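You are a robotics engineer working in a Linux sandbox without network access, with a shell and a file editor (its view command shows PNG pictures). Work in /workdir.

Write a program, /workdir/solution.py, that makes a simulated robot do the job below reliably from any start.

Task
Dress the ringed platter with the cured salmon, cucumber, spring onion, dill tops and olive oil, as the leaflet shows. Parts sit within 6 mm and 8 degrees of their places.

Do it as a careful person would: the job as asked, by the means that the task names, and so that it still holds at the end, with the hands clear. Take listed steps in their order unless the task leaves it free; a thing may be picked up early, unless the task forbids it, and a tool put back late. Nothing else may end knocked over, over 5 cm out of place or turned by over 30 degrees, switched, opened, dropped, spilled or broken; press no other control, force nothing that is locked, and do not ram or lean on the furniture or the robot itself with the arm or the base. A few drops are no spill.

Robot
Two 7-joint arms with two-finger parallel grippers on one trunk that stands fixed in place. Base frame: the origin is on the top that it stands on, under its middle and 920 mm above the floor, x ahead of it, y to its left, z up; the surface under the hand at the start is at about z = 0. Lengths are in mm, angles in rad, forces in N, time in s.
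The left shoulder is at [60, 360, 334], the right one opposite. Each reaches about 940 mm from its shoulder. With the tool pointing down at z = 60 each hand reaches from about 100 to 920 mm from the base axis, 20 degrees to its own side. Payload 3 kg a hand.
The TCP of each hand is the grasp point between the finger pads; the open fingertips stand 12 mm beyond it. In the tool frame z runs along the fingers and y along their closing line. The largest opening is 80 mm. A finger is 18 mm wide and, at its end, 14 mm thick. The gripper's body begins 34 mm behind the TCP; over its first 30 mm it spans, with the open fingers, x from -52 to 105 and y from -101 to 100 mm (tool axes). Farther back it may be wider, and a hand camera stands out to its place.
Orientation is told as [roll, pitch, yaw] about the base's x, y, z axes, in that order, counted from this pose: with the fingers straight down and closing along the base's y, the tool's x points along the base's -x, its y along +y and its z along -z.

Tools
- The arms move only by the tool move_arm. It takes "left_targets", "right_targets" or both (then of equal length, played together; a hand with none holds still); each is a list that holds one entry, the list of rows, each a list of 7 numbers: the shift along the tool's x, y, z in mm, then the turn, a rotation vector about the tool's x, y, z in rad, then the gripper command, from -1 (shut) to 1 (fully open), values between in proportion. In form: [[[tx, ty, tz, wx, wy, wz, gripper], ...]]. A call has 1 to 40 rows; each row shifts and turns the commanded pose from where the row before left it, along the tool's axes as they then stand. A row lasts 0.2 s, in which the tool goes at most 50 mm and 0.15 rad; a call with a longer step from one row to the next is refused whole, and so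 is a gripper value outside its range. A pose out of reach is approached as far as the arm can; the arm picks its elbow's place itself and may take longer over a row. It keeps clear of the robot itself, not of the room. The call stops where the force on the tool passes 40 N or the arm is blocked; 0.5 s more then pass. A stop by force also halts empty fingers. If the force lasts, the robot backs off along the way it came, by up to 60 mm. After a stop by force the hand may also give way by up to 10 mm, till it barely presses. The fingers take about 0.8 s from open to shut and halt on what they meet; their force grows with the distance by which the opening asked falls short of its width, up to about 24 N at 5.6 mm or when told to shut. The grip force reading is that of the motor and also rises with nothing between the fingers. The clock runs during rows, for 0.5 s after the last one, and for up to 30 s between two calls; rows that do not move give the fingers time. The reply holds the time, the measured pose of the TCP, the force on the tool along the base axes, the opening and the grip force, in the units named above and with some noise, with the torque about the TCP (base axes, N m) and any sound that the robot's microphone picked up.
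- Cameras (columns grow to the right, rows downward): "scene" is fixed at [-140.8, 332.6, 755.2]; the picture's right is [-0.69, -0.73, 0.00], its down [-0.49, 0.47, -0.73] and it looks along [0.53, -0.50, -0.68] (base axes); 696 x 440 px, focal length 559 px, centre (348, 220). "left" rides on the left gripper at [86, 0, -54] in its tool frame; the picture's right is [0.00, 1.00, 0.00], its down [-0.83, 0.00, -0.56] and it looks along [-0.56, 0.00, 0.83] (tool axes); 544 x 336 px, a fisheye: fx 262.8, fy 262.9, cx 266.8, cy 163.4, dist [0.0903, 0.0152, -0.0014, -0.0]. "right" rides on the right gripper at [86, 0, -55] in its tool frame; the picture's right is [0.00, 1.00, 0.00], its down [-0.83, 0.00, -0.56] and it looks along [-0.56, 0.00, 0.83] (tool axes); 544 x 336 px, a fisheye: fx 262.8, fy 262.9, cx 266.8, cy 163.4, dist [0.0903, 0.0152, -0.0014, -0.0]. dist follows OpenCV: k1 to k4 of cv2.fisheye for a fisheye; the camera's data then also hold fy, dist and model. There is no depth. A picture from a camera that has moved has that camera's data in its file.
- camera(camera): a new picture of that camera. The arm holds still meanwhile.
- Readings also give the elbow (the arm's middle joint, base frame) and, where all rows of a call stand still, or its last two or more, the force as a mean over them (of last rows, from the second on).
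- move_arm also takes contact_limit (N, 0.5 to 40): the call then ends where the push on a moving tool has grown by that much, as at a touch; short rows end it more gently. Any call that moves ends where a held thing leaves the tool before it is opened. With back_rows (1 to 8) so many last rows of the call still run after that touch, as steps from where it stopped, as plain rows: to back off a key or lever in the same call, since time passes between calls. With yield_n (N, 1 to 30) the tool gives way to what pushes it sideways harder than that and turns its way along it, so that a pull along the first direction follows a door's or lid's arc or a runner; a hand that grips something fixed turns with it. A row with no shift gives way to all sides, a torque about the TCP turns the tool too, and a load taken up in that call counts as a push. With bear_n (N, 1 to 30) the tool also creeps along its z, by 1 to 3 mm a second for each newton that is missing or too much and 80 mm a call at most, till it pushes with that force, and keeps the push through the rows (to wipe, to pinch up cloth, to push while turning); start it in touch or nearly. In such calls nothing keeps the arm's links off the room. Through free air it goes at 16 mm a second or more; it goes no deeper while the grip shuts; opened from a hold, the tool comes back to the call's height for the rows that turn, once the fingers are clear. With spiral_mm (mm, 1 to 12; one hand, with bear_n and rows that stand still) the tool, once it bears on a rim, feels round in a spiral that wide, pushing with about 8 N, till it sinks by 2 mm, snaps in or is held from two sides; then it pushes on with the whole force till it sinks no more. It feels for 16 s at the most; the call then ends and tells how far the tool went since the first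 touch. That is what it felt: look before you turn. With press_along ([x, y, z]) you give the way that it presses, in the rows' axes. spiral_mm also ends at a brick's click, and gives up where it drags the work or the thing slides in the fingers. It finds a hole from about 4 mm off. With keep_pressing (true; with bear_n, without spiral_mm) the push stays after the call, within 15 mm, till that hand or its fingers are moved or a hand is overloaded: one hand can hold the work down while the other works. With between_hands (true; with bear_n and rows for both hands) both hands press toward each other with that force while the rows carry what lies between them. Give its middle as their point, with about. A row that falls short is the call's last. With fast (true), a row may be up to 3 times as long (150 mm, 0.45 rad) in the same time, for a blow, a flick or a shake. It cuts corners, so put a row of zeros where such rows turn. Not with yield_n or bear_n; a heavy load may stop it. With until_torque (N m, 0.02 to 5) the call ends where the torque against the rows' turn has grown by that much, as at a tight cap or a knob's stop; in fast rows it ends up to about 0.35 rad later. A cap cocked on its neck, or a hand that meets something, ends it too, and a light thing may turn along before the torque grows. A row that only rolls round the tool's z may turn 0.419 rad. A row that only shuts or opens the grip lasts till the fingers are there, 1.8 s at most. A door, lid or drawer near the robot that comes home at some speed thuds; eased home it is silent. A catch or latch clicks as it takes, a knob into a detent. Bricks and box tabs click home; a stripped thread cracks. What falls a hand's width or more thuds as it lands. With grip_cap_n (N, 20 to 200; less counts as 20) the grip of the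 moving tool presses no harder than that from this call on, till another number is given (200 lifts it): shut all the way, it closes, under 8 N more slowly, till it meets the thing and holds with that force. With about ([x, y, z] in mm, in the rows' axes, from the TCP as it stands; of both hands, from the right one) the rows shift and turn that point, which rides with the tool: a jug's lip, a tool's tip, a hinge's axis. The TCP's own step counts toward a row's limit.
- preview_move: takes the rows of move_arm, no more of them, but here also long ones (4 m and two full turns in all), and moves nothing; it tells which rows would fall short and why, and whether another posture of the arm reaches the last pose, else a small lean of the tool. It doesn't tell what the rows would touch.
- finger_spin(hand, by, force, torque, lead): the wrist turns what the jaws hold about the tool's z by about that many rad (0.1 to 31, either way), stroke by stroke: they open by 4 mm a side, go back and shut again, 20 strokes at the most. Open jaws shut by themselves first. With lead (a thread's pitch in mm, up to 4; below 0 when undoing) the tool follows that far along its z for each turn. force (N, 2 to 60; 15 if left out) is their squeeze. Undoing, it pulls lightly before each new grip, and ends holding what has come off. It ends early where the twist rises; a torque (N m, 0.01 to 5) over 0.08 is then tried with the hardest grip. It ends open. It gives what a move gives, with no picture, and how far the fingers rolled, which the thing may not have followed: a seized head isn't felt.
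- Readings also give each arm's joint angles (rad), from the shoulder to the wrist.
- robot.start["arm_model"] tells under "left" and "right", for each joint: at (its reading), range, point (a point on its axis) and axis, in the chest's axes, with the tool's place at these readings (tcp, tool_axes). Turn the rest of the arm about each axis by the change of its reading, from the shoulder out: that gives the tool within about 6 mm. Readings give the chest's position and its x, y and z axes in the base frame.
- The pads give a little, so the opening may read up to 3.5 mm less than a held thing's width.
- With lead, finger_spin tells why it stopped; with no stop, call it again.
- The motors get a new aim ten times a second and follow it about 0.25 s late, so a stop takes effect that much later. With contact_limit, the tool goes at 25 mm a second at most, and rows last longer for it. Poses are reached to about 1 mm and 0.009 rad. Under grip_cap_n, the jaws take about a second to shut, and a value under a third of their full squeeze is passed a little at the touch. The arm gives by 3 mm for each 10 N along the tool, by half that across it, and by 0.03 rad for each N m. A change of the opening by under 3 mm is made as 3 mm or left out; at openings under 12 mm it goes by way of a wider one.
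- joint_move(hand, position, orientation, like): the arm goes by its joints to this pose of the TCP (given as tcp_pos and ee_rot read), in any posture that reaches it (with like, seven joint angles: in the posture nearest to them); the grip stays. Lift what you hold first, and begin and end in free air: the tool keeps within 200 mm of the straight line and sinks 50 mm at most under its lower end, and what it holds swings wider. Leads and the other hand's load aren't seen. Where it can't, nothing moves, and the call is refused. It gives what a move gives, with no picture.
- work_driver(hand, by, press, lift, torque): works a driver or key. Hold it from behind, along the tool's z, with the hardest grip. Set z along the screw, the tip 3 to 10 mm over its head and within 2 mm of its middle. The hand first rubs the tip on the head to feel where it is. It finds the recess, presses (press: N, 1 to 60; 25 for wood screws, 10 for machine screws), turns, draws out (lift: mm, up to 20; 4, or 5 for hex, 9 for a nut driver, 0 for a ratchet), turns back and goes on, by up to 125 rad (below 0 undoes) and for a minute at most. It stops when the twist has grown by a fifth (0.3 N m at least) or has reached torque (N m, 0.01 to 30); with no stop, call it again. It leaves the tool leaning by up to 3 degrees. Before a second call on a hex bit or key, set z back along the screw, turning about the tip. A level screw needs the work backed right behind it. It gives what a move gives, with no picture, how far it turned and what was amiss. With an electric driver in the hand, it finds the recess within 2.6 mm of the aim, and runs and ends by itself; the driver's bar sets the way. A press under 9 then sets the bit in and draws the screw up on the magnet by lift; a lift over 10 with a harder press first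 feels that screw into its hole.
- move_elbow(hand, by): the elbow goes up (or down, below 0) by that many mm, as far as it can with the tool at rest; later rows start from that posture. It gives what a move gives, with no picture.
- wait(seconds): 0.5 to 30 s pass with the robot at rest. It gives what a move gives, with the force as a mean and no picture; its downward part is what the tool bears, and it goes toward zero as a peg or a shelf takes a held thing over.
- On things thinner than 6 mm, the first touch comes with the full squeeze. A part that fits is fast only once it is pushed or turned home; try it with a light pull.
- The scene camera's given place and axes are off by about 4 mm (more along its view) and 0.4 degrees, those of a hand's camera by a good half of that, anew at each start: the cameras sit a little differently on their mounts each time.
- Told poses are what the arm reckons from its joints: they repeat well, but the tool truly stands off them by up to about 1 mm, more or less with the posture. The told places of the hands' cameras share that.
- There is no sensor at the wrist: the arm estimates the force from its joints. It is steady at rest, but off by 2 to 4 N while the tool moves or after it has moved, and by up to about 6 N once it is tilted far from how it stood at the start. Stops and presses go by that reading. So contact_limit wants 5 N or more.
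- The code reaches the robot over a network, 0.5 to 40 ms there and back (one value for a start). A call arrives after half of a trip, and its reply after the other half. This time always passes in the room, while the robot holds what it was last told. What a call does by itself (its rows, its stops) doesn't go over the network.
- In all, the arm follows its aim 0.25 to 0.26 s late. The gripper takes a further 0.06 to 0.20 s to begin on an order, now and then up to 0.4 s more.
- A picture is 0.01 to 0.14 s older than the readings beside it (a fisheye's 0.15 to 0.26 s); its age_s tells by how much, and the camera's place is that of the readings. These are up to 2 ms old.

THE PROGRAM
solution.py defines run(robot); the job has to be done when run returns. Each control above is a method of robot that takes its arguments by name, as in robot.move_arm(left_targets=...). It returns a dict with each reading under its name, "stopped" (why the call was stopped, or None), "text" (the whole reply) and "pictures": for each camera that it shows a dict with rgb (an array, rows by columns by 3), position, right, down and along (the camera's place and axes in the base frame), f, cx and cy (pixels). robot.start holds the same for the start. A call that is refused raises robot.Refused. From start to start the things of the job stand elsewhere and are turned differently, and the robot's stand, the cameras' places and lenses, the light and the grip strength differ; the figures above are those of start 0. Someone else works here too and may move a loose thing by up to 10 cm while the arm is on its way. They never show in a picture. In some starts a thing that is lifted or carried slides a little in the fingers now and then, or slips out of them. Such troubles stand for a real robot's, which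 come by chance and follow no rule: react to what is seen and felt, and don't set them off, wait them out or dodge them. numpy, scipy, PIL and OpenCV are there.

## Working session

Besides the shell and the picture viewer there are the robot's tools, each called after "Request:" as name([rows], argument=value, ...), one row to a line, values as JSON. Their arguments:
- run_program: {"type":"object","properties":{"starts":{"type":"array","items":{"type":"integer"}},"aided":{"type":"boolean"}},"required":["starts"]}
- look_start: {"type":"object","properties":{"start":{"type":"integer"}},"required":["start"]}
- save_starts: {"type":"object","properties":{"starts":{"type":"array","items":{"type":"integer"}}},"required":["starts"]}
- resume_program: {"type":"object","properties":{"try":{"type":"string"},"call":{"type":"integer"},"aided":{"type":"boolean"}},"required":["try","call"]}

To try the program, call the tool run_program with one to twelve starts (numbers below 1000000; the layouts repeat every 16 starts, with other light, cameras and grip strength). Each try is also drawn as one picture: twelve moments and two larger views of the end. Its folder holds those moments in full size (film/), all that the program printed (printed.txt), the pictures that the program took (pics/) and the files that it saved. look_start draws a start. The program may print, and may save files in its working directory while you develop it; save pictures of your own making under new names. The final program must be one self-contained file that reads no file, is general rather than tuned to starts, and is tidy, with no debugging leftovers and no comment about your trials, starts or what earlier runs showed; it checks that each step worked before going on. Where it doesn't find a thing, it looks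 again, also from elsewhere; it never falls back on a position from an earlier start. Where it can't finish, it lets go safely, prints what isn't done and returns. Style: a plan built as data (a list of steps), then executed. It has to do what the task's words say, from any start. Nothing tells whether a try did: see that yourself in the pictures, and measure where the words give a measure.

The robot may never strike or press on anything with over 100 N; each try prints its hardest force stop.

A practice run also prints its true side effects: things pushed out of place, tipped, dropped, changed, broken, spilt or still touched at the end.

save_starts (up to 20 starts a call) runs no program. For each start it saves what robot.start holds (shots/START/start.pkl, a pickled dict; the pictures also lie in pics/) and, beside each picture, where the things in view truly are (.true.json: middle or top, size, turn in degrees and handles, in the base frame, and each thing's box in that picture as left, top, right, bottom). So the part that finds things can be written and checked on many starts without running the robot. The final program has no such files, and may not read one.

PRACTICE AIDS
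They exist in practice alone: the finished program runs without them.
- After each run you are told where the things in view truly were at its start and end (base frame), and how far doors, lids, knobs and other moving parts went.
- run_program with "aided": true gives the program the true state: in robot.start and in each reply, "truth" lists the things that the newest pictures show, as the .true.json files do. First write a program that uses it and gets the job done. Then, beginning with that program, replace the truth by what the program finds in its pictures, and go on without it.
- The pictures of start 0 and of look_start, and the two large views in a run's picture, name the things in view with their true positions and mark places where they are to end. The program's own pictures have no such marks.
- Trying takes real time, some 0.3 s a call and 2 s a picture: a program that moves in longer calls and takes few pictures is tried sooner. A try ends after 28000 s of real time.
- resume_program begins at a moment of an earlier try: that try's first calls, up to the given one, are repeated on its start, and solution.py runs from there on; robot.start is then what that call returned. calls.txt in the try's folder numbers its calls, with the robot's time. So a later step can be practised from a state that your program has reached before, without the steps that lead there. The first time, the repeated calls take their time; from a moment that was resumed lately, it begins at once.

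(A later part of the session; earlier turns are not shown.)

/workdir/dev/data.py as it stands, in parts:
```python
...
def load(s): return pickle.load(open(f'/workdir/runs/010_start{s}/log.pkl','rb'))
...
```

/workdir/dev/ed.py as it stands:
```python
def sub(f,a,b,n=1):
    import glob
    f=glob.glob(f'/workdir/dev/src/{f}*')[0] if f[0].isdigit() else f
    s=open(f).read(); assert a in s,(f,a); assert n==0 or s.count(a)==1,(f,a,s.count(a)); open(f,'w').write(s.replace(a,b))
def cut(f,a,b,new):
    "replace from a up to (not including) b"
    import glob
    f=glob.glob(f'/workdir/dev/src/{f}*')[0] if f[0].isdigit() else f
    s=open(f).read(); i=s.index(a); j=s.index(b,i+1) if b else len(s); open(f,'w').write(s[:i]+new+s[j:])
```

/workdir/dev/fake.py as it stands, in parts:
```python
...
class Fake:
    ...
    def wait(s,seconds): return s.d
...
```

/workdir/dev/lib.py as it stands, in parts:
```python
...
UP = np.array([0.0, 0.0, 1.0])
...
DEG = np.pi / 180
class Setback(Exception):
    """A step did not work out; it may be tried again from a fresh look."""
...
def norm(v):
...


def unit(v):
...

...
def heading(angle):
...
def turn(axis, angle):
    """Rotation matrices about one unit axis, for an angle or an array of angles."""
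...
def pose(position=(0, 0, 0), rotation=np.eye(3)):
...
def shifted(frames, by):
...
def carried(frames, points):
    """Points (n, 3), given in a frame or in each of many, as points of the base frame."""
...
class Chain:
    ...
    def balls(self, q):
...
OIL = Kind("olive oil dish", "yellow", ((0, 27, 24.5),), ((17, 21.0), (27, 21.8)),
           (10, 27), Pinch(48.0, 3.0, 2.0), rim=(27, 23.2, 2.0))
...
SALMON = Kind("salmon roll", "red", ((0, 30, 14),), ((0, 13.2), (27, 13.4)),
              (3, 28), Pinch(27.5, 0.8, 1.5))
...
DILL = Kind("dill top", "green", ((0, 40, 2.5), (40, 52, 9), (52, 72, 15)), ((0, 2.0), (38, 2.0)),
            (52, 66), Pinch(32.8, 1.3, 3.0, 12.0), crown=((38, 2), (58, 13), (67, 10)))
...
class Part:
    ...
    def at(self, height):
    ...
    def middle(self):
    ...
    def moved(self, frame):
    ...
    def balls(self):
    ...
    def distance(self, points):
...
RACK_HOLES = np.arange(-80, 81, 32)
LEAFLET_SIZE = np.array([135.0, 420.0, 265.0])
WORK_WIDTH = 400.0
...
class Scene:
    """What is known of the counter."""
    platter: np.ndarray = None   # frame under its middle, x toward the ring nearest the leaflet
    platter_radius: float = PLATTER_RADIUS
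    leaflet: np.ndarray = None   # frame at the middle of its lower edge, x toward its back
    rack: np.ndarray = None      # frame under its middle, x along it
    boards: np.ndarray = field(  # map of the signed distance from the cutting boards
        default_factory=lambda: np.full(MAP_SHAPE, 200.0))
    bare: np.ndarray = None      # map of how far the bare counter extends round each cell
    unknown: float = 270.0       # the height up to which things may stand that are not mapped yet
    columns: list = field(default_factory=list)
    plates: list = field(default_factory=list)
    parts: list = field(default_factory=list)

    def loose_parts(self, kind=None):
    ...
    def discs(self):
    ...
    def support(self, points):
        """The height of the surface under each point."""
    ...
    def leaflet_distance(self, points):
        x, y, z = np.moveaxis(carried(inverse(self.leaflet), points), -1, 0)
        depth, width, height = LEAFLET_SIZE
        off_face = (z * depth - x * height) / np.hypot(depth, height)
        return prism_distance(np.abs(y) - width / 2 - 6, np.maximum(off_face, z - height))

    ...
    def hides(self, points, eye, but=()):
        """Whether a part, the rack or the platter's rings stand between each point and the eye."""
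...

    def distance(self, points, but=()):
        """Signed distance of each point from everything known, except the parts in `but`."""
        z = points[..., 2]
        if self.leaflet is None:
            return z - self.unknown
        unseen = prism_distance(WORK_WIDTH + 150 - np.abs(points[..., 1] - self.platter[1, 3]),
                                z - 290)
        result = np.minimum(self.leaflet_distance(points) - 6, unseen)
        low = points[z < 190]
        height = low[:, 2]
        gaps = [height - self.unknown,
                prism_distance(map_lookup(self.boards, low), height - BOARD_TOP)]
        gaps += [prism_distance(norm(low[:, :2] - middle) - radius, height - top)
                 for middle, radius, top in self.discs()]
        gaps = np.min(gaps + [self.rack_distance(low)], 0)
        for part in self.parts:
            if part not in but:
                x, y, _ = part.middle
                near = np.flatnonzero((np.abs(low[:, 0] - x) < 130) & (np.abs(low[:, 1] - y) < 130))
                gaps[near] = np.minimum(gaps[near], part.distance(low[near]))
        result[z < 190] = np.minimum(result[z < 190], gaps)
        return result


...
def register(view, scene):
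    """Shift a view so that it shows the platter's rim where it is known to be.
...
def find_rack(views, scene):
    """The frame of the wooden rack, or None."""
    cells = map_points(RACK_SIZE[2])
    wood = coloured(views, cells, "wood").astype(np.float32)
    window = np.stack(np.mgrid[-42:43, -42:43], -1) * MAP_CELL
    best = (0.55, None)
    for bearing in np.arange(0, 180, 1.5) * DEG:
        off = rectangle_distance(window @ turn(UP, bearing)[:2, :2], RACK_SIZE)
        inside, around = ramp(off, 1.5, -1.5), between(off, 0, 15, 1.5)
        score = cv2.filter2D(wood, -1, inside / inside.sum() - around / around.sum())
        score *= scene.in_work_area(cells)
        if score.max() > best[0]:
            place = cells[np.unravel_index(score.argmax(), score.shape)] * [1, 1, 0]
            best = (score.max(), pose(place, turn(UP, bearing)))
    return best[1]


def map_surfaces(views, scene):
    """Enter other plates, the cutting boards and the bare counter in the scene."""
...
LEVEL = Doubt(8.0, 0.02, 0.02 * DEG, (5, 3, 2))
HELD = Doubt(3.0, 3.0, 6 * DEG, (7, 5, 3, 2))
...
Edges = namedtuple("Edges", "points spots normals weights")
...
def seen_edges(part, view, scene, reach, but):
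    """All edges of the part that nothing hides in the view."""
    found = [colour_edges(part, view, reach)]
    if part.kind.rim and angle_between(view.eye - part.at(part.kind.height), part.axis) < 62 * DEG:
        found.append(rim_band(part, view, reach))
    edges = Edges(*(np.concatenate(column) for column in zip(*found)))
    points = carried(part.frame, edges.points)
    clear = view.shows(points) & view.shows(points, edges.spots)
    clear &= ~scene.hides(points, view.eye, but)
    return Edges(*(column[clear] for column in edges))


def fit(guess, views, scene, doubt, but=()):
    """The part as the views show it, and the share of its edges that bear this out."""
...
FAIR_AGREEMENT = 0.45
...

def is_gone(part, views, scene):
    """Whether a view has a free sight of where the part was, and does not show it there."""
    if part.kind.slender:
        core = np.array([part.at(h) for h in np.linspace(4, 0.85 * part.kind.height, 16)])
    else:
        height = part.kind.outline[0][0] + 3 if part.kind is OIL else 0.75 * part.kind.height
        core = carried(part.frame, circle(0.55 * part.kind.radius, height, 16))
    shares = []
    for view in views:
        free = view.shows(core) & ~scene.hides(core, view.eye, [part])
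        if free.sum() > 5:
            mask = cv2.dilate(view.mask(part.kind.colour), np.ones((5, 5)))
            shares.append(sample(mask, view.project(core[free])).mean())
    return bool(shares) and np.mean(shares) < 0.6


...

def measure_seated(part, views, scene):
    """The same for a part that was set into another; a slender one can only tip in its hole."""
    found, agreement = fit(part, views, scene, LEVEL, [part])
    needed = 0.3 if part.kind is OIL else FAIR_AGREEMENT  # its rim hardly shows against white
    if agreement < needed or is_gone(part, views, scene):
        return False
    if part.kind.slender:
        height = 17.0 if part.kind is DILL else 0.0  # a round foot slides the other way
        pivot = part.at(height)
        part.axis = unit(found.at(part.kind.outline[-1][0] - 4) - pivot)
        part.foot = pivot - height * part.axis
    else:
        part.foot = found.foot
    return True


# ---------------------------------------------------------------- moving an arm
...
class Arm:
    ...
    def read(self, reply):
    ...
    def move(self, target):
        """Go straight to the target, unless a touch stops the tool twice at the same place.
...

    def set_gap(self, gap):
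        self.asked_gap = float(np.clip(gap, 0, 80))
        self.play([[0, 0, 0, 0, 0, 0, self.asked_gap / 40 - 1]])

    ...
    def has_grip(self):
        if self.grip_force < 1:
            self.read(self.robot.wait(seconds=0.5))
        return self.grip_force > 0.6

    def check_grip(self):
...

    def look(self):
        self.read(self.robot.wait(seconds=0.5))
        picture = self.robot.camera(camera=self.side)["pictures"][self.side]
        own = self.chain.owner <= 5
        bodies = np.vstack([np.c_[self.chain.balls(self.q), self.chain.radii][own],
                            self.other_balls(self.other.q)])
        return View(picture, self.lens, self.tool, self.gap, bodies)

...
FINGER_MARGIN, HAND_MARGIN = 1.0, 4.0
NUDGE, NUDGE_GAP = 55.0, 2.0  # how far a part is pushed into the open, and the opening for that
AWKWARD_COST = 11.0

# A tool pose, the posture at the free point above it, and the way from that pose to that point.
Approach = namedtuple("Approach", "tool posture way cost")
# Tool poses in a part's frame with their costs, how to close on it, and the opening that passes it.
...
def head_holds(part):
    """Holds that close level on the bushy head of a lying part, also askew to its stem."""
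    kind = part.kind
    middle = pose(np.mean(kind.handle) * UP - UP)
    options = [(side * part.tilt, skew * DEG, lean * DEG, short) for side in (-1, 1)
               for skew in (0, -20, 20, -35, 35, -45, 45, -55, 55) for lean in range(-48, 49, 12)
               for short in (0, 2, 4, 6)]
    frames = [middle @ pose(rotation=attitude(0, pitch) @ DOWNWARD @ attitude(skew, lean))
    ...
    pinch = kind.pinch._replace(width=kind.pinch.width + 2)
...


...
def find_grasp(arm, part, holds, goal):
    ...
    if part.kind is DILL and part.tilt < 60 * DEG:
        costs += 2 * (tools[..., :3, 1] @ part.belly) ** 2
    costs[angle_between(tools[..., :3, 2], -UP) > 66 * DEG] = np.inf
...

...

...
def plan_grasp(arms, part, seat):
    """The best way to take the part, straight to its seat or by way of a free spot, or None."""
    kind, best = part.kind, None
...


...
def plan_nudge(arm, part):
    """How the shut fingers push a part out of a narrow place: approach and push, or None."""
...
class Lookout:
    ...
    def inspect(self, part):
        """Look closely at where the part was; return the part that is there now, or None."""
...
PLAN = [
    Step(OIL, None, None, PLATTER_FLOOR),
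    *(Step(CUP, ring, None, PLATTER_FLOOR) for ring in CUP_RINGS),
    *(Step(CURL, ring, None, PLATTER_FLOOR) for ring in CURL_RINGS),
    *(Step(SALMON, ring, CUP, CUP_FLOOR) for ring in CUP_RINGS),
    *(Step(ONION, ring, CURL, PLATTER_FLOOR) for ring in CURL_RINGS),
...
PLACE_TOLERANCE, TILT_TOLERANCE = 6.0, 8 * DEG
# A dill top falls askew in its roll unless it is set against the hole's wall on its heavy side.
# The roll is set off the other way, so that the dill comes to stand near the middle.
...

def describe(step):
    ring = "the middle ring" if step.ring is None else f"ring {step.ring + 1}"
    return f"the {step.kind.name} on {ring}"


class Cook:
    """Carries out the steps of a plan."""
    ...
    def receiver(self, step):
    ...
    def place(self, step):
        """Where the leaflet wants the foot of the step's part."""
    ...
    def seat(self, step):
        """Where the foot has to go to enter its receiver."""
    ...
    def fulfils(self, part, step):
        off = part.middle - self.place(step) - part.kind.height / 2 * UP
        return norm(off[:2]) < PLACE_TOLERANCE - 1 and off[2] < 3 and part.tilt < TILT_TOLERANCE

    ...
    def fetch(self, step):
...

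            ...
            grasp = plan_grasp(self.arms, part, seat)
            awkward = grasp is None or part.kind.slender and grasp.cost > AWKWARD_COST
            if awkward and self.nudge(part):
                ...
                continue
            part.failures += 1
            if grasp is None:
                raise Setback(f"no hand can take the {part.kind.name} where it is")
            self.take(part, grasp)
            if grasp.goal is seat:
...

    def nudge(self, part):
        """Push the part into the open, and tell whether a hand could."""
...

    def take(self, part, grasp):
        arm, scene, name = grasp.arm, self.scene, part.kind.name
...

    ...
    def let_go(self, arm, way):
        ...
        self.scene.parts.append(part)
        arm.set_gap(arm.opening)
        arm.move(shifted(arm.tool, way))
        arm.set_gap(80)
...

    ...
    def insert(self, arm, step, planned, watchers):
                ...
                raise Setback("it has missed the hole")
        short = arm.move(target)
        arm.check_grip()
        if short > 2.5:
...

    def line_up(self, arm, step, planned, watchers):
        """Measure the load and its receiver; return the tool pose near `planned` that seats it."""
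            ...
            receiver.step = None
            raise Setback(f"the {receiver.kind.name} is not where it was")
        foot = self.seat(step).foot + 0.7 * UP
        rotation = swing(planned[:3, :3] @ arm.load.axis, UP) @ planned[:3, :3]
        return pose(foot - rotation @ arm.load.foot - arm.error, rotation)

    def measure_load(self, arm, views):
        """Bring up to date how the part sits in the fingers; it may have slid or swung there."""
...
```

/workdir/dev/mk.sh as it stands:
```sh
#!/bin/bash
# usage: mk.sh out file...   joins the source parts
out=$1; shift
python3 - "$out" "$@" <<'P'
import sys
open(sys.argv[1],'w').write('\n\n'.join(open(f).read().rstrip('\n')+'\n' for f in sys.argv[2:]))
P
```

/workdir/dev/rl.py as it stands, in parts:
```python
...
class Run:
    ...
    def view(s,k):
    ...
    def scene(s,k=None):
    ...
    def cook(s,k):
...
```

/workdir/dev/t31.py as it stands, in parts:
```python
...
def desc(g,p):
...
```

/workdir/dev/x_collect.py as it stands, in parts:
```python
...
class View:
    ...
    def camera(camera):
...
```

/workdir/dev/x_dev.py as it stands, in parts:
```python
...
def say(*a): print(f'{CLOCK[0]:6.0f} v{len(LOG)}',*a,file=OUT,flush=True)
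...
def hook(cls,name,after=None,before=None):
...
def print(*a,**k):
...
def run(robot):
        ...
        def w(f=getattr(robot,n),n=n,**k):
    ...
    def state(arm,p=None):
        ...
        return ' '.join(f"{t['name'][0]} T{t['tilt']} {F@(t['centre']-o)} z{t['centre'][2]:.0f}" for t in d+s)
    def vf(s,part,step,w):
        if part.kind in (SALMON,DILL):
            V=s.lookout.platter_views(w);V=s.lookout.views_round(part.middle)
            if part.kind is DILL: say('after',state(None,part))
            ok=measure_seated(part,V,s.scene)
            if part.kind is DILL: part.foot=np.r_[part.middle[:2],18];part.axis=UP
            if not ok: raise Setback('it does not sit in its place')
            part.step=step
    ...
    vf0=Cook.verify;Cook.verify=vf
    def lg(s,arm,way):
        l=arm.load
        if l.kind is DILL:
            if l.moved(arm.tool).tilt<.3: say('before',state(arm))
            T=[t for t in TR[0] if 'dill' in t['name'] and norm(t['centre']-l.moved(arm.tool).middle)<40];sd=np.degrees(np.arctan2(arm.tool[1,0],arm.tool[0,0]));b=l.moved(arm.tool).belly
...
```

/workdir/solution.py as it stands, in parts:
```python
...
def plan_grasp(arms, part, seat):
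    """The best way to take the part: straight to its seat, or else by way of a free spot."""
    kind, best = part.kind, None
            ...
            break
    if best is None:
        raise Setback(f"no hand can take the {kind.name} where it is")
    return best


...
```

View /workdir/v/a.png

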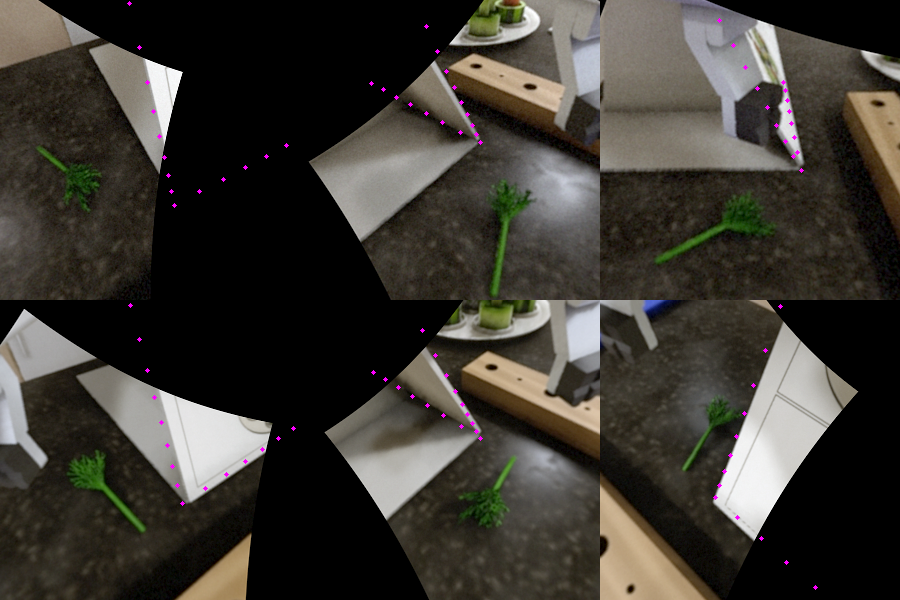

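```bash
cd /workdir/dev; export OMP_NUM_THREADS=1; cat > /tmp/e.py <<'E'
from ed import *
sub('30','np.abs(y) - width / 2 - 6,','np.abs(y) - width / 2,')
E
PYTHONPATH=. python3 /tmp/e.py; ./mk.sh lib.py src/*.py; PYTHONPATH=.:$PYTHONPATH python3 t31.py; cat > t35.py <<'E'
from t31 import *
import sys,collections
name,k=sys.argv[1],int(sys.argv[2]);rng=np.random.default_rng(k)
r=Run(name);c=r.cook(k);sc=c.scene;p=sc.loose_parts(DILL)[0];N=collections.Counter();t0=time.time()
while time.time()-t0<480:
    m=np.array([rng.uniform(200,650),sc.platter[1,3]+rng.uniform(-330,380),0]);a=unit(heading(rng.uniform(0,7))+.21*UP)
    p.axis=a;p.foot=m-36*a;s=sc.support(np.array([p.foot,p.at(65)]))
    if np.ptp(s) or s[0]==9: continue
    p.foot[2]=s[0]+2;p.belly=unit(a*a[2]-UP);B=p.balls();P=B[:,:3].copy();P[:,2]=s[0]+B[:,3]+4
    if (sc.distance(P,[p])-B[:,3]).min()<3 or min(norm(P[:,:2]-d[0]).min()-d[1] for d in sc.discs())<15: continue
    g=plan_grasp(c.arms,p,c.seat(PLAN[-1]))
    if g is None or g.cost>11:
        n=[bool(plan_nudge(a,p)) for a in c.arms];print(p.middle,p.axis,g and desc(g,p),n,flush=True)
    N['none' if g is None else type(g.goal).__name__]+=1
print(N)
E
(PYTHONPATH=.:$PYTHONPATH python3 t35.py 034_start68 223 > /tmp/a.txt 2>&1 &  PYTHONPATH=.:$PYTHONPATH python3 t35.py 034_start77 225 > /tmp/b.txt 2>&1; wait); cat /tmp/a.txt /tmp/b.txt
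```

```text
0 left StopoverFalse cost 9.6 lean -24 skew -44 h 58 off 4 w 34.8 1
-8 left StopoverFalse cost 12.0 lean -24 skew -53 h 58 off 4 w 34.8 1
[ 543.4 -242.7    9.4] [0.1 1.  0.2] None [False, False]
[477.6 -66.9   9.4] [-0.6  0.7  0.2] right StopoverFalse cost 13.3 lean -11 skew -53 h 60 off 6 w 34.8 [False, False]
[447.9 148.3   9.4] [0.2 1.  0.2] right StopoverFalse cost 13.3 lean -11 skew 53 h 60 off 6 w 34.8 [True, True]
[613.2 107.3   9.4] [ 0.9 -0.3  0.2] None [False, False]
[ 487.4 -148.5    9.4] [-0.4 -0.9  0.2] right StopoverFalse cost 12.1 lean 7 skew 53 h 59 off 4 w 34.8 [False, False]
[550.4 -94.3   9.4] [-0.1  1.   0.2] None [False, False]
[631.7 105.6   9.4] [ 1.  -0.2  0.2] None [False, False]
[526.4 -50.2   9.4] [-0.  -1.   0.2] right StopoverFalse cost 11.1 lean -5 skew -53 h 59 off 4 w 34.8 [False, False]
[569.5  87.6   9.4] [0.8 0.5 0.2] None [False, False]
Counter({'Seat': 234, 'Stopover': 143, 'none': 5})
[469.7 -43.6   9.4] [-0.7  0.7  0.2] right StopoverFalse cost 11.7 lean 7 skew -53 h 59 off 4 w 34.8 [False, False]
[596.7  67.1   9.4] [1.  0.2 0.2] None [False, False]
[526.4 -75.6   9.4] [0.2 1.  0.2] right StopoverFalse cost 11.4 lean 28 skew -44 h 57 off 6 w 34.8 [False, False]
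[585.2  82.3   9.4] [-0.9 -0.4  0.2] right StopoverFalse cost 12.6 lean 28 skew 53 h 58 off 4 w 34.8 [False, False]
[ 525.5 -260.2    9.4] [0.1 1.  0.2] right StopoverFalse cost 12.1 lean -10 skew 53 h 59 off 4 w 34.8 [False, False]
[ 608.  -404.6    9.4] [1.  0.2 0.2] None [False, False]
[402.8   8.7   9.4] [-0.9  0.3  0.2] left StopoverFalse cost 12.2 lean 8 skew -53 h 59 off 4 w 34.8 [False, False]
[ 557.1 -408.1    9.4] [1.  0.  0.2] right StopoverFalse cost 12.9 lean -28 skew -53 h 58 off 4 w 34.8 [False, False]
Counter({'Seat': 260, 'Stopover': 151, 'none': 2})Traceback (most recent call last):
  File "/workdir/dev/t31.py", line 13, in <module>
    try: print(dy,desc(plan_grasp(c.arms,p,c.seat(PLAN[-1])),p),round(time.time()-t))
                  ~~~~^^^^^^^^^^^^^^^^^^^^^^^^^^^^^^^^^^^^^^^^^
  File "/workdir/dev/t31.py", line 4, in desc
    t=g.approach.tool;l=p.moved(inverse(t));h=carried(inverse(p.frame),t[None,:3,3])[0]
      ^^^^^^^^^^
AttributeError: 'NoneType' object has no attribute 'approach'
```

```bash
cd /workdir/dev; export OMP_NUM_THREADS=1; cat > /tmp/e.py <<'E'
from ed import *
sub('70','''    """The best way to take the part, straight to its seat or by way of a free spot, or None."""''','''    """The best way to take the part: straight to its seat, or else by way of a free spot."""''')
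cut('70','''    return best


def ways_out''',None,'''    if best is None:
        raise Setback(f"no hand can take the {kind.name} where it is")
    return best
''')
cut('70','NUDGE, NUDGE_GAP','\n# A tool pose, the posture','')
cut('85','    def nudge(self','    def take(self','')
cut('85','            awkward = ','            self.take(part, grasp)','')
sub('85','''            part.belly''','''            part.failures += 1
            part.belly''')
E
PYTHONPATH=. python3 /tmp/e.py; ./mk.sh lib.py src/*.py; PYTHONPATH=.:$PYTHONPATH python3 t31.py; cat t29.py t30.py; cat src/40_view.py
```

```text
0 left StopoverFalse cost 9.6 lean -24 skew -44 h 58 off 4 w 34.8 1
-8 left StopoverFalse cost 12.0 lean -24 skew -53 h 58 off 4 w 34.8 1
-16 no hand can take the dill top where it is
0 right StopoverFalse cost 11.7 lean 39 skew -34 h 56 off 6 w 34.8 2
-8 no hand can take the dill top where it is
-16 no hand can take the dill top where it is
import sys
from rl import *
R=[]
for n in (65,66,67,68,69,73,75,76,77,79):
    r=Run(f'034_start{n}')
    for st in (13,14,15):
        ke=[k for k,e in enumerate(r.L) if e['tag'][-2:]==['insert','platter_views'] and e['step']==st]
        if not ke: continue
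        k=ke[-2]-2;e=r.L[k];sc=r.scene(k);a=e['arms'][e['side']];V=[r.view(k),r.view(k+1)];err=[register(v,sc) for v in V]
        E=[np.zeros(3) if x is None else x for x in err]
        g=cooked(a['load']).moved(shifted(a['tool'],E[0]));held,ag=fit(g,V,sc,HELD)
        rec=min((p for p in sc.parts if p.kind is SALMON),key=lambda p:norm(p.middle-g.foot))
        b=-unit(a['tool'][:3,0]*[1,1,0]);F=np.array([b,np.cross(UP,b)])
        td=r.truth(k+1,held) or r.truth(k,held);ts=r.truth(k+1,rec)
        if not td or not ts: continue
        stem=td['centre']-turn(UP,(td['yaw']-60)*DEG)@[2.9,0,0]
        wl=replace(sc,parts=sc.parts+[held]);s2,a2=fit(rec,V,wl,LEVEL,[rec])
        w=V[1].eye-held.foot;az=np.degrees(np.arctan2(*(F@w)[::-1]))
        row=np.r_[F@(held.middle-stem),F@(rec.middle-ts['centre']),F@(s2.middle-ts['centre'])];R.append(row)
        print(n,k,e['side'][0],f'az{az:.0f} d{norm(w):.0f} a{ag:.2f} t{held.tilt/DEG:.0f}/{td["tilt"]} z{held.middle[2]-stem[2]:.1f}',row[:2],row[2:4],row[4:],f'{a2:.2f}',''.join('-+'[x is not None] for x in err),int(V[0].shows(rec.at(25)[None])[0]))
R=np.array(R);np.set_printoptions(precision=2);print(R.mean(0),R.std(0),(R[:,:2]-R[:,2:4]).std(0),(R[:,:2]-R[:,4:]).std(0))
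import sys,os
from rl import *
if not os.path.exists('/tmp/held.pkl'):
  D=[]
  for n in (65,66,67,68,69,73,75,76,77,79):
    r=Run(f'034_start{n}')
    for k,e in enumerate(r.L):
        a=e['arms'][e['side']]
        if e['tag'][-2] in('insert','line_up') and e['step']>=13 and a['load']:
            sc=r.scene(k);V=[r.view(k),r.view(k+1)];err=[register(v,sc) for v in V]
            g=cooked(a['load']).moved(shifted(a['tool'],np.zeros(3) if err[0] is None else err[0]));old,ag=fit(g,V,sc,HELD)
            td=r.truth(k+1,old) or r.truth(k,old)
            for v in V: v.masks={}
            if td: D.append((n,k,e['tag'][-2][0],V,replace(sc,bare=None),g,old,ag,td))
  pickle.dump(D,open('/tmp/held.pkl','wb'))
D=pickle.load(open('/tmp/held.pkl','rb'));R=[];S=[];rng=np.random.default_rng(0)
for n,k,tag,V,sc,g,old,ag,td in D:
    new,c=trace_stem(g,V,sc);stem=td['centre']-turn(UP,(td['yaw']-60)*DEG)@[2.9,0,0]
    p=g.at(58);g2=g.moved(pose(p+rng.normal(size=3)*[1.5,1.5,3],rotation_matrix(rng.normal(size=3)*8*DEG))@pose(-p));n2,_=trace_stem(g2,V,sc)
    row=np.r_[old.middle-stem,old.tilt/DEG-td['tilt'],new.middle-stem,new.tilt/DEG-td['tilt'],n2.foot-new.foot,c];R.append(row)
    if tag=='l': S.append([np.interp(STEM_HEIGHTS,STEM_HEIGHTS+row[6],s) for s in new.streaks])
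    if np.abs(row[4:11]).max()>2.2 or c<.3: print(n,k,tag,f'a{ag:.2f} T{td["tilt"]}',row[:4],row[4:8],row[8:11],'%.2f'%c)
R=np.array(R);np.set_printoptions(precision=2);print(len(R),np.median(R,0),1.48*np.median(np.abs(R-np.median(R,0)),0),R[:,-1].min(),sep='\n')
print((np.mean(S,0)[:,np.r_[10:19,44:62]]*100).round().astype(int))
# ---------------------------------------------------------------- pictures


class Lens:
    """A hand camera: its fisheye, its white, and how it sits against where it is said to sit."""

    def __init__(self, picture):
        self.focal = np.array([picture["f"], picture["fy"]])
        self.centre = np.array([picture["cx"], picture["cy"]])
        self.terms = [*picture["dist"][::-1], 1.0]
        self.correction = np.eye(4)
        self.white = None

    def project(self, points):
        across = np.maximum(np.hypot(points[..., 0], points[..., 1]), 1e-9)
        angle = np.minimum(np.arctan2(across, points[..., 2]), 1.8)
        bent = angle * np.polyval(self.terms, angle * angle)
        return points[..., :2] * (bent / across)[..., None] * self.focal + self.centre


def camera_pose(picture):
    axes = np.array([picture["right"], picture["down"], picture["along"]]).T
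    return pose(picture["position"], Rotation.from_matrix(axes).as_matrix())


def sample(image, spots):
    """The image's values at pixel places (..., 2)."""
    if image.ndim == 3:
        return np.stack([sample(image[..., k], spots) for k in range(3)], -1)
    return ndimage.map_coordinates(image, [spots[..., 1], spots[..., 0]], np.float32, order=1,
                                   mode="nearest")


def ramp(value, low, high):
    return np.clip((value - low) / (high - low), 0, 1)


def between(value, low, high, soft):
    return ramp(np.minimum(value - low, high - value), -soft, soft)


# Tests on red, green and blue, which are scaled so that the platter has 100 of each.
COLOURS = {
    "green": lambda r, g, b: ramp((1.15 * g - r - 0.15 * b - 0.6) / (g + 4), 0.02, 0.1) * (b < g),
    "stalk": lambda r, g, b: ramp(g / (r + 0.5), 0.9, 0.96) * between(b / (g + 0.5), 0.2, 0.95, 0.05),
    "red": lambda r, g, b: ramp((r - 1.55 * g) / (r + 5), 0.02, 0.16),
    "yellow": lambda r, g, b: between((r - 1.5) / (g + 0.5), 0.96, 1.27, 0.04)
    * ramp((b + 1) / (g + 0.5), 0.44, 0.3),
    "wood": lambda r, g, b: between(r / (g + 0.5), 1.14, 1.5, 0.04)
    * between(b / (g + 0.5), 0.35, 0.9, 0.05) * ramp(g, 16, 26),
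    "pale": lambda r, g, b: between(b / (r + 0.5), 0.75, 1.35, 0.06) * ramp(g, 25, 40),
    "white": lambda r, g, b: between(b / (r + 0.5), 0.8, 1.3, 0.06) * ramp(g, 50, 66),
    "grey": lambda r, g, b: between(b / (r + 0.5), 0.65, 1.4, 0.06) * ramp(g, 66, 50)
    * (1 - COLOURS["green"](r, g, b)),
    "blue": lambda r, g, b: ramp(b / (g + 3), 1.2, 1.6),
    "dark": lambda r, g, b: ramp(np.maximum(r, b), 32, 22) * (1 - COLOURS["green"](r, g, b)),
}


class View:
    """One picture of a hand camera, with the places where the robot itself is in the way."""

    def __init__(self, picture, lens, tool, gap, bodies):
        self.rgb, self.lens = np.asarray(picture["rgb"]), lens
        self.told = camera_pose(picture)
        self.masks = {}
        self.clear_depth = np.full(self.rgb.shape[:2], 5000, np.float32)
        hand = np.split(finger_points(gap), 2)
        hand += [np.array([(x, y + d, z) for x in (-20, 24) for d in (0, 20) for z in (-34, -50)])
                 for y in range(-100, 100, 20)]
        for ball in sorted(bodies, key=lambda ball: -norm(ball[:3] - self.eye)):
            sight = ball[:3] - self.eye
            if angle_between(sight, self.told[:3, 2]) < 1.3:
                self.cover(carried(pose(ball[:3], swing(UP, sight)), circle(ball[3], 0, 16)),
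                           norm(sight))
        for points in hand:
            self.cover(carried(tool, points), 0, margin=9)
        self.clear_depth[[0, 1, -2, -1]] = self.clear_depth[:, [0, 1, -2, -1]] = 0

    def cover(self, points, depth, margin=0):
        hull = cv2.convexHull(self.project(points).round().astype(np.int32))
        cv2.fillConvexPoly(self.clear_depth, hull, float(depth))
        cv2.polylines(self.clear_depth, [hull], True, float(depth), 2 * margin + 1)

    @property
    def frame(self):
        return self.told @ self.lens.correction

    @property
    def eye(self):
        return self.frame[:3, 3]

    def project(self, points):
        frame = self.frame
        return self.lens.project((points - frame[:3, 3]) @ frame[:3, :3])

    def shows(self, points, spots=None):
        """Whether each point is in the picture and not behind the robot."""
        spots = self.project(points) if spots is None else spots
        index = np.clip(spots.round().astype(int), 0, np.array(self.rgb.shape[1::-1]) - 1)
        return self.clear_depth[index[..., 1], index[..., 0]] > norm(points - self.eye)

    def unexplained(self, scene, but=()):
        """An image that is 0 where the leaflet or a known part shows, and 1 elsewhere."""
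        image = np.ones(self.rgb.shape[:2], np.uint8)
        cv2.fillPoly(image, [self.project(scene.leaflet_outline()).astype(np.int32)], 0)
        for part in set(scene.parts) - set(but):
            for low, high, radius in part.kind.bulk:
                points = np.vstack([circle(radius + 3, h, 16) for h in (low - 2, high + 3)])
                spots = self.project(carried(part.frame, points))
                if angle_between(part.middle - self.eye, self.told[:3, 2]) < 1.3:
                    cv2.fillConvexPoly(image, cv2.convexHull(spots.round().astype(np.int32)), 0)
        return image

    def pixel_size(self, point):
        return norm(point - self.eye) / self.lens.focal[0]

    def mask(self, colour):
        """How surely each pixel has the colour, from 0 to 1."""
        if colour not in self.masks:
            smooth = cv2.GaussianBlur(self.rgb.astype(np.float32), (0, 0), 0.8)
            r, g, b = np.moveaxis(smooth * (100 / self.lens.white), -1, 0)
            self.masks[colour] = COLOURS[colour](r, g, b).astype(np.float32)
        return self.masks[colour]


def consensus(views, points, image_of, prior=0.0):
    """The mean, over the views that show each point, of an image made from each view."""
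    total, weight = np.zeros(points.shape[:-1]), np.full(points.shape[:-1], prior + 1e-6)
    for view in views:
        spots = view.project(points)
        shown = view.shows(points, spots)
        total += shown * sample(image_of(view), spots)
        weight += shown
    return total / weight


def coloured(views, points, colour):
    return consensus(views, points, lambda view: view.mask(colour))
```

```bash
cd /workdir/dev; export OMP_NUM_THREADS=1; cat > t36.py <<'E'
import sys,os
from rl import *
import lib
D=pickle.load(open('/tmp/held.pkl','rb'))
old=lib.seen_edges
def backed(scene,points,eye,colour,but):
    line=points[:,None]+unit(points-eye)[:,None]*np.arange(4,200,5)[:,None];b=np.zeros(len(points),bool)
    for p in scene.parts:
        if p not in but and p.kind.colour==colour and norm(points[0]-p.middle)<220: b|=(p.distance(line)<1).any(1)
    return b
def new(part,view,scene,reach,but):
    e=old(part,view,scene,reach,but)
    if not len(e.points): return e
    b=backed(scene,carried(part.frame,e.points),view.eye,part.kind.colour,but)
    return Edges(*(c[~b] for c in e))
def new2(part,view,scene,reach,but):
    e=old(part,view,scene,reach,but)
    if not len(e.points): return e
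    b=backed(scene,carried(part.frame,e.points),view.eye,part.kind.colour,but)&(e.points[:,2]<.5)
    return Edges(*(c[~b] for c in e))
for nm,f,db in (('old',old,HELD),('new',new,HELD),('foot',new2,HELD),('z1.5',old,HELD._replace(height=1.5)),('t4',new,HELD._replace(height=2,tilt=4*DEG))):
    lib.seen_edges=f;R=[]
    for n,k,tag,V,sc,g,o,ag,td in D:
        if tag!='l': continue
        h,a=fit(g,V,sc,db);stem=td['centre']-turn(UP,(td['yaw']-60)*DEG)@[2.9,0,0]
        R.append(np.r_[h.middle-stem,h.tilt/DEG-td['tilt'],a,(h.middle-g.middle)[2],n,k])
    R=np.array(R);np.set_printoptions(precision=2);print(nm,len(R),np.median(R,0)[:5],(1.48*np.median(np.abs(R-np.median(R,0)),0))[:5],R[:,:4].std(0));np.set_printoptions(precision=1)
    if nm in('old','new'): print(R[np.abs(R[:,:4]).max(1)>2.8])
E
PYTHONPATH=.:$PYTHONPATH python3 t36.py
```

```text
old 64 [-0.04  0.13  0.63 -0.2   0.75] [1.24 0.53 0.64 0.83 0.11] [1.56 0.84 2.02 2.12]
[[ -1.5  -0.1  -3.7  -0.8   0.7  -3.7  67.  173. ]
 [ -1.6   0.3  -7.8  -1.2   0.7  -4.4  67.  175. ]
 [ -1.7  -0.3 -11.1  -0.5   0.6  -3.4  67.  177. ]
 [ -3.2   0.3   0.9   3.1   0.6  -0.5  68.  198. ]
 [ -2.    1.1   0.8  -3.    0.7   0.2  68.  200. ]
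 [  2.    0.8  -3.6 -12.6   0.6   1.1  73.  203. ]
 [  4.2  -0.2  -1.3  -1.3   0.8  -1.1  73.  207. ]
 [  4.1  -0.6   0.4   2.7   0.7   1.4  73.  209. ]
 [  4.2  -0.4   1.   -2.5   0.7   0.5  73.  211. ]
 [ -3.7  -2.   -0.4   5.2   0.6  -0.   73.  239. ]
 [ -2.9  -2.2  -1.3   4.6   0.8  -1.   79.  210. ]]
new 64 [ 0.02  0.17  0.72 -0.29  0.88] [1.22 0.67 0.76 0.86 0.05] [1.59 0.91 1.33 2.01]
[[  0.6  -0.6   4.2   0.8   0.9   2.4  65.  173. ]
 [ -1.7  -0.3  -4.6  -0.7   0.8   3.1  67.  177. ]
 [ -3.1  -0.3  -0.2  -2.6   0.9  -0.4  67.  192. ]
 [ -3.2   0.8   0.6  -2.9   0.8   0.   68.  200. ]
 [  0.5   0.2   3.4   0.1   0.8   2.8  69.  195. ]
 [  2.    0.8  -3.7 -12.7   0.7   1.1  73.  203. ]
 [  4.3  -0.3  -1.1  -0.9   0.9  -0.8  73.  207. ]
 [  3.9  -0.4  -2.3   0.5   0.9  -1.4  73.  209. ]
 [  4.5  -0.7  -0.7  -3.6   0.9  -1.2  73.  211. ]
 [ -2.6   0.8  -0.9  -4.5   0.9  -1.2  73.  241. ]
 [ -1.5   0.7   1.   -4.7   0.9  -0.   75.  202. ]
 [ -3.3  -3.   -0.7  -3.8   1.    0.2  79.  212. ]]
foot 64 [ 0.06  0.14  0.8  -0.05  0.79] [1.23 0.58 0.66 0.9  0.12] [1.63 0.83 1.41 2.26]
z1.5 64 [-0.08  0.13  0.7  -0.2   0.76] [1.33 0.56 0.6  0.79 0.12] [1.56 0.84 1.5  2.1 ]
t4 64 [ 0.01  0.24  0.73 -0.52  0.87] [1.26 0.71 0.69 0.83 0.05] [1.52 0.85 1.42 2.05]
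```

```bash
cd /workdir/dev; export OMP_NUM_THREADS=1; cat > /tmp/e.py <<'E'
from ed import *
sub('70','(0, -20, 20, -35, 35, -45, 45, -55, 55) for lean in range(-48, 49, 12)','np.r_[-54:-19:8, 0, 22:55:8] for lean in range(-48, 49, 8)')
sub('30','''    rack: np.ndarray = None  ''','''    leaflet_margin: float = LEAFLET_MARGIN
    rack: np.ndarray = None  ''')
sub('30','LEAFLET_SIZE = np.array([135.0, 420.0, 265.0])','LEAFLET_SIZE, LEAFLET_MARGIN = np.array([135.0, 420.0, 265.0]), 6.0')
sub('30','self.leaflet_distance(points) - 6, unseen','self.leaflet_distance(points) - self.leaflet_margin, unseen')
sub('30','''    def distance(self, points, but=()):
        """Signed distance of each point from everything''','''    def green_behind(self, points, eye, but=()):
        """Whether the eye sees each point against a green part."""
        line = points[:, None] + unit(points - eye)[:, None] * np.arange(4, 200, 5)[:, None]
        backed = np.zeros(len(points), bool)
        for part in set(self.parts) - set(but):
            if part.kind.colour == "green" and (norm(points - part.middle) < 220).any():
                backed |= (part.distance(line) < 1).any(1)
        return backed

    def distance(self, points, but=()):
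        """Signed distance of each point from everything''')
sub('52','''    clear &= ~scene.hides(points, view.eye, but)
''','''    clear &= ~scene.hides(points, view.eye, but)
    if part.kind is DILL and part.tilt < 45 * DEG:
        clear &= ~scene.green_behind(points, view.eye, but)
''')
cut('54','def measure_seated',None,'''def measure_seated(part, views, scene):
    """The same for a part that was set into another; a slender one can only tip in its hole."""
    if is_gone(part, views, scene):
        return False
    if part.kind is DILL:  # too little of its stem is left in sight to be measured
        return True
    found, agreement = fit(part, views, scene, LEVEL, [part])
    needed = 0.3 if part.kind is OIL else FAIR_AGREEMENT  # its rim hardly shows against white
    if agreement < needed:
        return False
    if part.kind.slender:
        part.axis = unit(found.at(part.kind.outline[-1][0] - 4) - part.foot)
    else:
        part.foot = found.foot
    return True
''')
cut('85','# A dill top falls askew','\n\ndef describe','''# A dill top that is let go upright falls askew in its roll, so it is leant against the hole's wall
# on its heavy side. The roll is set off the other way, so that the dill stands near the middle.
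DILL_OFFSET, DILL_LEAN, SALMON_OFFSET = 2.3, 3.3 * DEG, 3.5
LOW_HOVER = 2.0  # how far above the floor these two are moved aside
''')
sub('85','PLACE_TOLERANCE - 1 and','PLACE_TOLERANCE - 0.5 and')
sub('85','''            part.failures += 1
''','''            self.scene.leaflet_margin = LEAFLET_MARGIN if part.failures < 2 else 0.0
            part.failures += 1
''')
cut('85','        short = arm.move(target)\n','    def line_up','''        if step.kind in (SALMON, DILL):
            self.lower(arm, shifted(target, LOW_HOVER * UP))
            target = shifted(target, self.offset(arm, step))
            arm.move(shifted(target, LOW_HOVER * UP))
        self.lower(arm, target)
        if step.kind is DILL:
            self.lean(arm, shifted(target, -1.5 * UP), self.offset(arm, step))

    def lower(self, arm, target):
        short = arm.move(target)
        arm.check_grip()
        if short > 2.5:
            raise Setback(f"it stopped {short:.0f} mm above its seat")

    def offset(self, arm, step):
        """How far a salmon roll or a dill top is set off the middle of its receiver."""
        if step.kind is DILL:
            return DILL_OFFSET * turn(UP, 20 * DEG) @ arm.load.moved(arm.tool).belly
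        return self.place(step) + SALMON_OFFSET * self.scene.platter[:3, 0] - self.seat(step).foot

    def lean(self, arm, planted, side):
        """Plant the load's foot on the floor, and tip the load about it toward that side."""
        foot = arm.load.moved(planted).foot
        arm.move(planted)
        arm.move(pose(foot, turn(unit(np.cross(UP, side)), DILL_LEAN)) @ pose(-foot) @ planted)

''')
sub('85','''            raise Setback(f"the {receiver.kind.name} is not where it was")
''','''            raise Setback(f"the {receiver.kind.name} is not where it was")
        if step.kind is DILL:
            seen, agreement = fit(receiver, views, with_load, LEVEL, [receiver])
            if agreement > FAIR_AGREEMENT:
                receiver.foot = (receiver.foot + seen.foot) / 2
''')
sub('85','''        arm.set_gap(arm.opening)
        arm.move(shifted(arm.tool, way))''','''        while part.kind is DILL and arm.asked_gap < arm.opening - 2 * GENTLE_STEP:
            arm.set_gap(arm.asked_gap + GENTLE_STEP)
            arm.rest()
        arm.set_gap(arm.opening)
        arm.move(shifted(arm.tool, way))''')
sub('85','LOW_HOVER = 2.0  # how far above the floor these two are moved aside\n','LOW_HOVER = 2.0     # how far above the floor these two are moved aside\nGENTLE_STEP = 3.05  # the least step by which the fingers open\n')
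sub('60','''        if self.grip_force < 1:
            self.read(self.robot.wait(seconds=0.5))''','''        if self.grip_force < 1:
            self.rest()''')
sub('60','''    def look(self):
        self.read(self.robot.wait(seconds=0.5))''','''    def look(self):
        self.rest()''')
sub('60','''    def set_gap(self, gap):''','''    def rest(self):
        self.read(self.robot.wait(seconds=0.5))

    def set_gap(self, gap):''')
cut('x_dev.py','    def vf(s,part','    def lg(s,arm','''    def vf(s,part,step,w):
        try: vf0(s,part,step,w)
        finally:
            if part.kind is DILL and TR[0]: robot.wait(seconds=10);robot.camera(camera=w[-1].side);say('after',state(None,part))
    vf0=Cook.verify;Cook.verify=vf
    hook(Cook,'lower',lambda r,s,arm,t:arm.load.kind is DILL and TR[0] and say('lowered',state(arm)))
''')
sub('x_dev.py',"if l.moved(arm.tool).tilt<.3: say","if l.moved(arm.tool).tilt<.3 and TR[0]: say")
E
PYTHONPATH=. python3 /tmp/e.py; ./mk.sh lib.py src/*.py; PYTHONPATH=.:$PYTHONPATH python3 t31.py; cat > t37.py <<'E'
from rl import *
import lib,inspect
src=inspect.getsource(is_gone).replace('return bool(shares) and np.mean(shares) < 0.6','return np.round(shares,2)').replace('def is_gone','def shares')
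exec(src);exec(src.replace('def shares','def shares2').replace('np.linspace(4, 0.85','np.linspace(46, 0.85'))
np.set_printoptions(precision=2)
for n in (65,66,67,68,69,73,75,76,77,79):
    r=Run(f'034_start{n}')
    for st in (13,14,15):
        K=[k for k,e in enumerate(r.L) if e['tag'][-2:]==['vf','platter_views'] and e['step']==st]
        J=[k for k,e in enumerate(r.L) if e['tag'][-2:]==['vf','platter_views'] and e['step']==st-6]
        if not K: continue
        k=K[0];sc=r.scene(k);p=sc.parts[-1];o=[]
        for k in (K[0],J[0]):
            V=[r.view(k),r.view(k+1)];[register(v,sc) for v in V];o+=[shares(p,V,sc),shares2(p,V,sc)]
        print(n,st,*o)
E
PYTHONPATH=.:$PYTHONPATH python3 t37.py
```

```text
0 left StopoverFalse cost 9.7 lean -24 skew -45 h 58 off 4 w 34.8 2
-8 left StopoverFalse cost 11.6 lean -24 skew -52 h 58 off 4 w 34.8 2
-16 no hand can take the dill top where it is
0 right StopoverFalse cost 11.8 lean 48 skew -37 h 56 off 4 w 34.8 3
-8 no hand can take the dill top where it is
-16 no hand can take the dill top where it is
65 13 [1. 1.] [1. 1.] [0.08 0.  ] [0.06 0.  ]
65 14 [1. 1.] [1. 1.] [0.76 0.12] [1.   0.12]
65 15 [1.   0.72] [1. 1.] [0.21 0.  ] [0.28 0.  ]
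66 13 [1.   0.88] [1. 1.] [0. 0.] [0. 0.]
66 14 [1.   0.84] [1. 1.] [0.] [0. 0.]
66 15 [1.   0.72] [1. 1.] [0.   0.43] [0.   0.56]
67 13 [0.84 0.98] [0.83 1.  ] [0. 0.] [0. 0.]
67 14 [1.   0.95] [1. 1.] [0.   0.84] [0. 1.]
67 15 [0.49 1.  ] [0.84 1.  ] [0.   0.51] [0.   0.88]
68 13 [0.55 0.91] [0.95 1.  ] [0.21 0.  ] [0.32 0.  ]
68 14 [0.92 1.  ] [0.98 1.  ] [0.   0.61] [0.   0.98]
69 13 [0.65 0.94] [0.54 1.  ] [0. 0.] [0. 0.]
69 14 [1.   0.93] [1. 1.] [0. 0.] [0. 0.]
69 15 [1.   0.96] [0.99 1.  ] [0.09 0.99] [0.14 0.99]
73 13 [0.96 1.  ] [0.98 1.  ] [0. 0.] [0. 0.]
73 14 [0.5 1. ] [0.94 1.  ] [0.22 0.  ] [0.29 0.  ]
73 15 [0.99 1.  ] [1. 1.] [0. 0.] [0. 0.]
75 13 [1. 1.] [1. 1.] [0. 0.] [0. 0.]
75 14 [0.61 1.  ] [0.93 1.  ] [0.   0.15] [0.   0.22]
75 15 [0.63 1.  ] [0.98 1.  ] [0. 0.] [0. 0.]
76 13 [1. 1.] [1. 1.] [0. 0.] [0. 0.]
76 14 [1.   0.96] [1. 1.] [0.   0.51] [0.   0.84]
76 15 [1. 1.] [1. 1.] [0.   0.49] [0.   0.88]
77 13 [1.   0.97] [1. 1.] [0. 0.] [0. 0.]
77 14 [1.   0.77] [1. 1.] [0.   0.44] [0.   0.74]
79 13 [0.63 1.  ] [0.71 1.  ] [0. 0.] [0. 0.]
79 14 [1.   0.93] [1. 1.] [0. 1.] [0. 1.]
79 15 [0.58 1.  ] [0.96 1.  ] [0.   0.88] [0. 1.]
```

```bash
cd /workdir/dev; export OMP_NUM_THREADS=1; ./mk.sh ../solution.py src/*.py x_dev.py; ls /tmp/scene*.pkl; tail -12 sim.py; timeout 500 env PYTHONPATH=.:$PYTHONPATH python3 sim.py 13 2>&1 | cut -c1-250
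```

```text
/tmp/scene16.pkl
/tmp/scene18.pkl
/tmp/scene19.pkl
/tmp/scene22.pkl
/tmp/scene23.pkl
/tmp/scene24.pkl
/tmp/scene25.pkl
/tmp/scene27.pkl
/tmp/scene28.pkl
/tmp/scene30.pkl
    if not hasattr(lib,'pg'): lib.pg=lib.plan_grasp
    def pg(arms,p,seat):
        g=lib.pg(arms,p,seat)
        if g.goal is not seat: out.append(f'  stopover {p.kind.name} {p.middle} {p.axis} {g.arm.side} {g.cost:.1f} w{g.holds.pinch.width}')
        return g
    lib.plan_grasp=pg;lib.ATTEMPTS=2
    for f in EXTRAS: f(locals())
    run(rb);out+=[' '.join(W),' '.join(T)+f' way {rb.way:.0f}'];return '\n'.join(out[:12]+out[12:][-2:])
EXTRAS=[]
if __name__=='__main__':
    from multiprocessing import Pool
    for r in Pool(2).imap(one,[int(a) for a in sys.argv[1:]] or [16,18,19,22,23,24,25,27,28,30]): print(r,flush=True)
multiprocessing.pool.RemoteTraceback: 
"""
Traceback (most recent call last):
  File "/workdir/dev/sim.py", line 51, in one
    run(rb);out+=[' '.join(W),' '.join(T)+f' way {rb.way:.0f}'];return '\n'.join(out[:12]+out[12:][-2:])
    ~~~^^^^
  File "/workdir/dev/lib.py", line 2361, in run
    cook.carry_out()
    ~~~~~~~~~~~~~~^^
  File "/workdir/dev/lib.py", line 2077, in carry_out
    self.lookout.survey()
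    ~~~~~~~~~~~~~~~~~~~^^
  File "/workdir/dev/sim.py", line 29, in survey
    def survey(s): vars(s.scene).update(scene_for(n))
                   ~~~~~~~~~~~~~~~~~~~~^^^^^^^^^^^^^^
TypeError: 'NoneType' object is not iterable
"""

The above exception was the direct cause of the following exception:

Traceback (most recent call last):
  File "/workdir/dev/sim.py", line 55, in <module>
    for r in Pool(2).imap(one,[int(a) for a in sys.argv[1:]] or [16,18,19,22,23,24,25,27,28,30]): print(r,flush=True)
             ~~~~~~~~~~~~^^^^^^^^^^^^^^^^^^^^^^^^^^^^^^^^^^^^^^^^^^^^^^^^^^^^^^^^^^^^^^^^^^^^^^^
TypeError: 'NoneType' object is not iterable
```

```bash
cd /workdir/dev; export OMP_NUM_THREADS=1; timeout 550 env PYTHONPATH=.:$PYTHONPATH python3 sim.py 23 28 2>&1 | cut -c1-250
```

```text
== 23
  stopover salmon roll [ 425.4 -297.6   13.2] [1. 0. 0.] right 10.9 w27.5
  stopover dill top [435.2 158.5   9.7] [ 0.4 -0.9  0.2] right 6.9 w34.8
297/60/80 297/60/100 269/60/140 297/60/120 297/60/90 240/60/50 297/60/110 240/60/149 269/60/130 240/60/150 326/60/70 240/60/130 297/60/100
5s9 2s9 2s13 2s20 0s0 2s10 2s11 3s13 4s10 15s17 2s9 2s10 3s12 14s19 5s11 way 215
== 28
  stopover dill top [ 514.6 -126.1    8.6] [0.2 0.9 0.2] right 7.5 w34.8
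298/60/120 298/60/110 269/60/140 298/60/100 298/60/120 326/60/80 269/60/140 298/60/90 269/60/119 298/60/110 298/60/70 240/60/150 240/60/150 314/48/130 240/60/140 269/60/111
2s8 2s11 2s11 2s12 2s9 2s10 2s9 7s9 7s14 3s9 3s9 2s9 2s12 32s20 16s15 11s11 way 203
```

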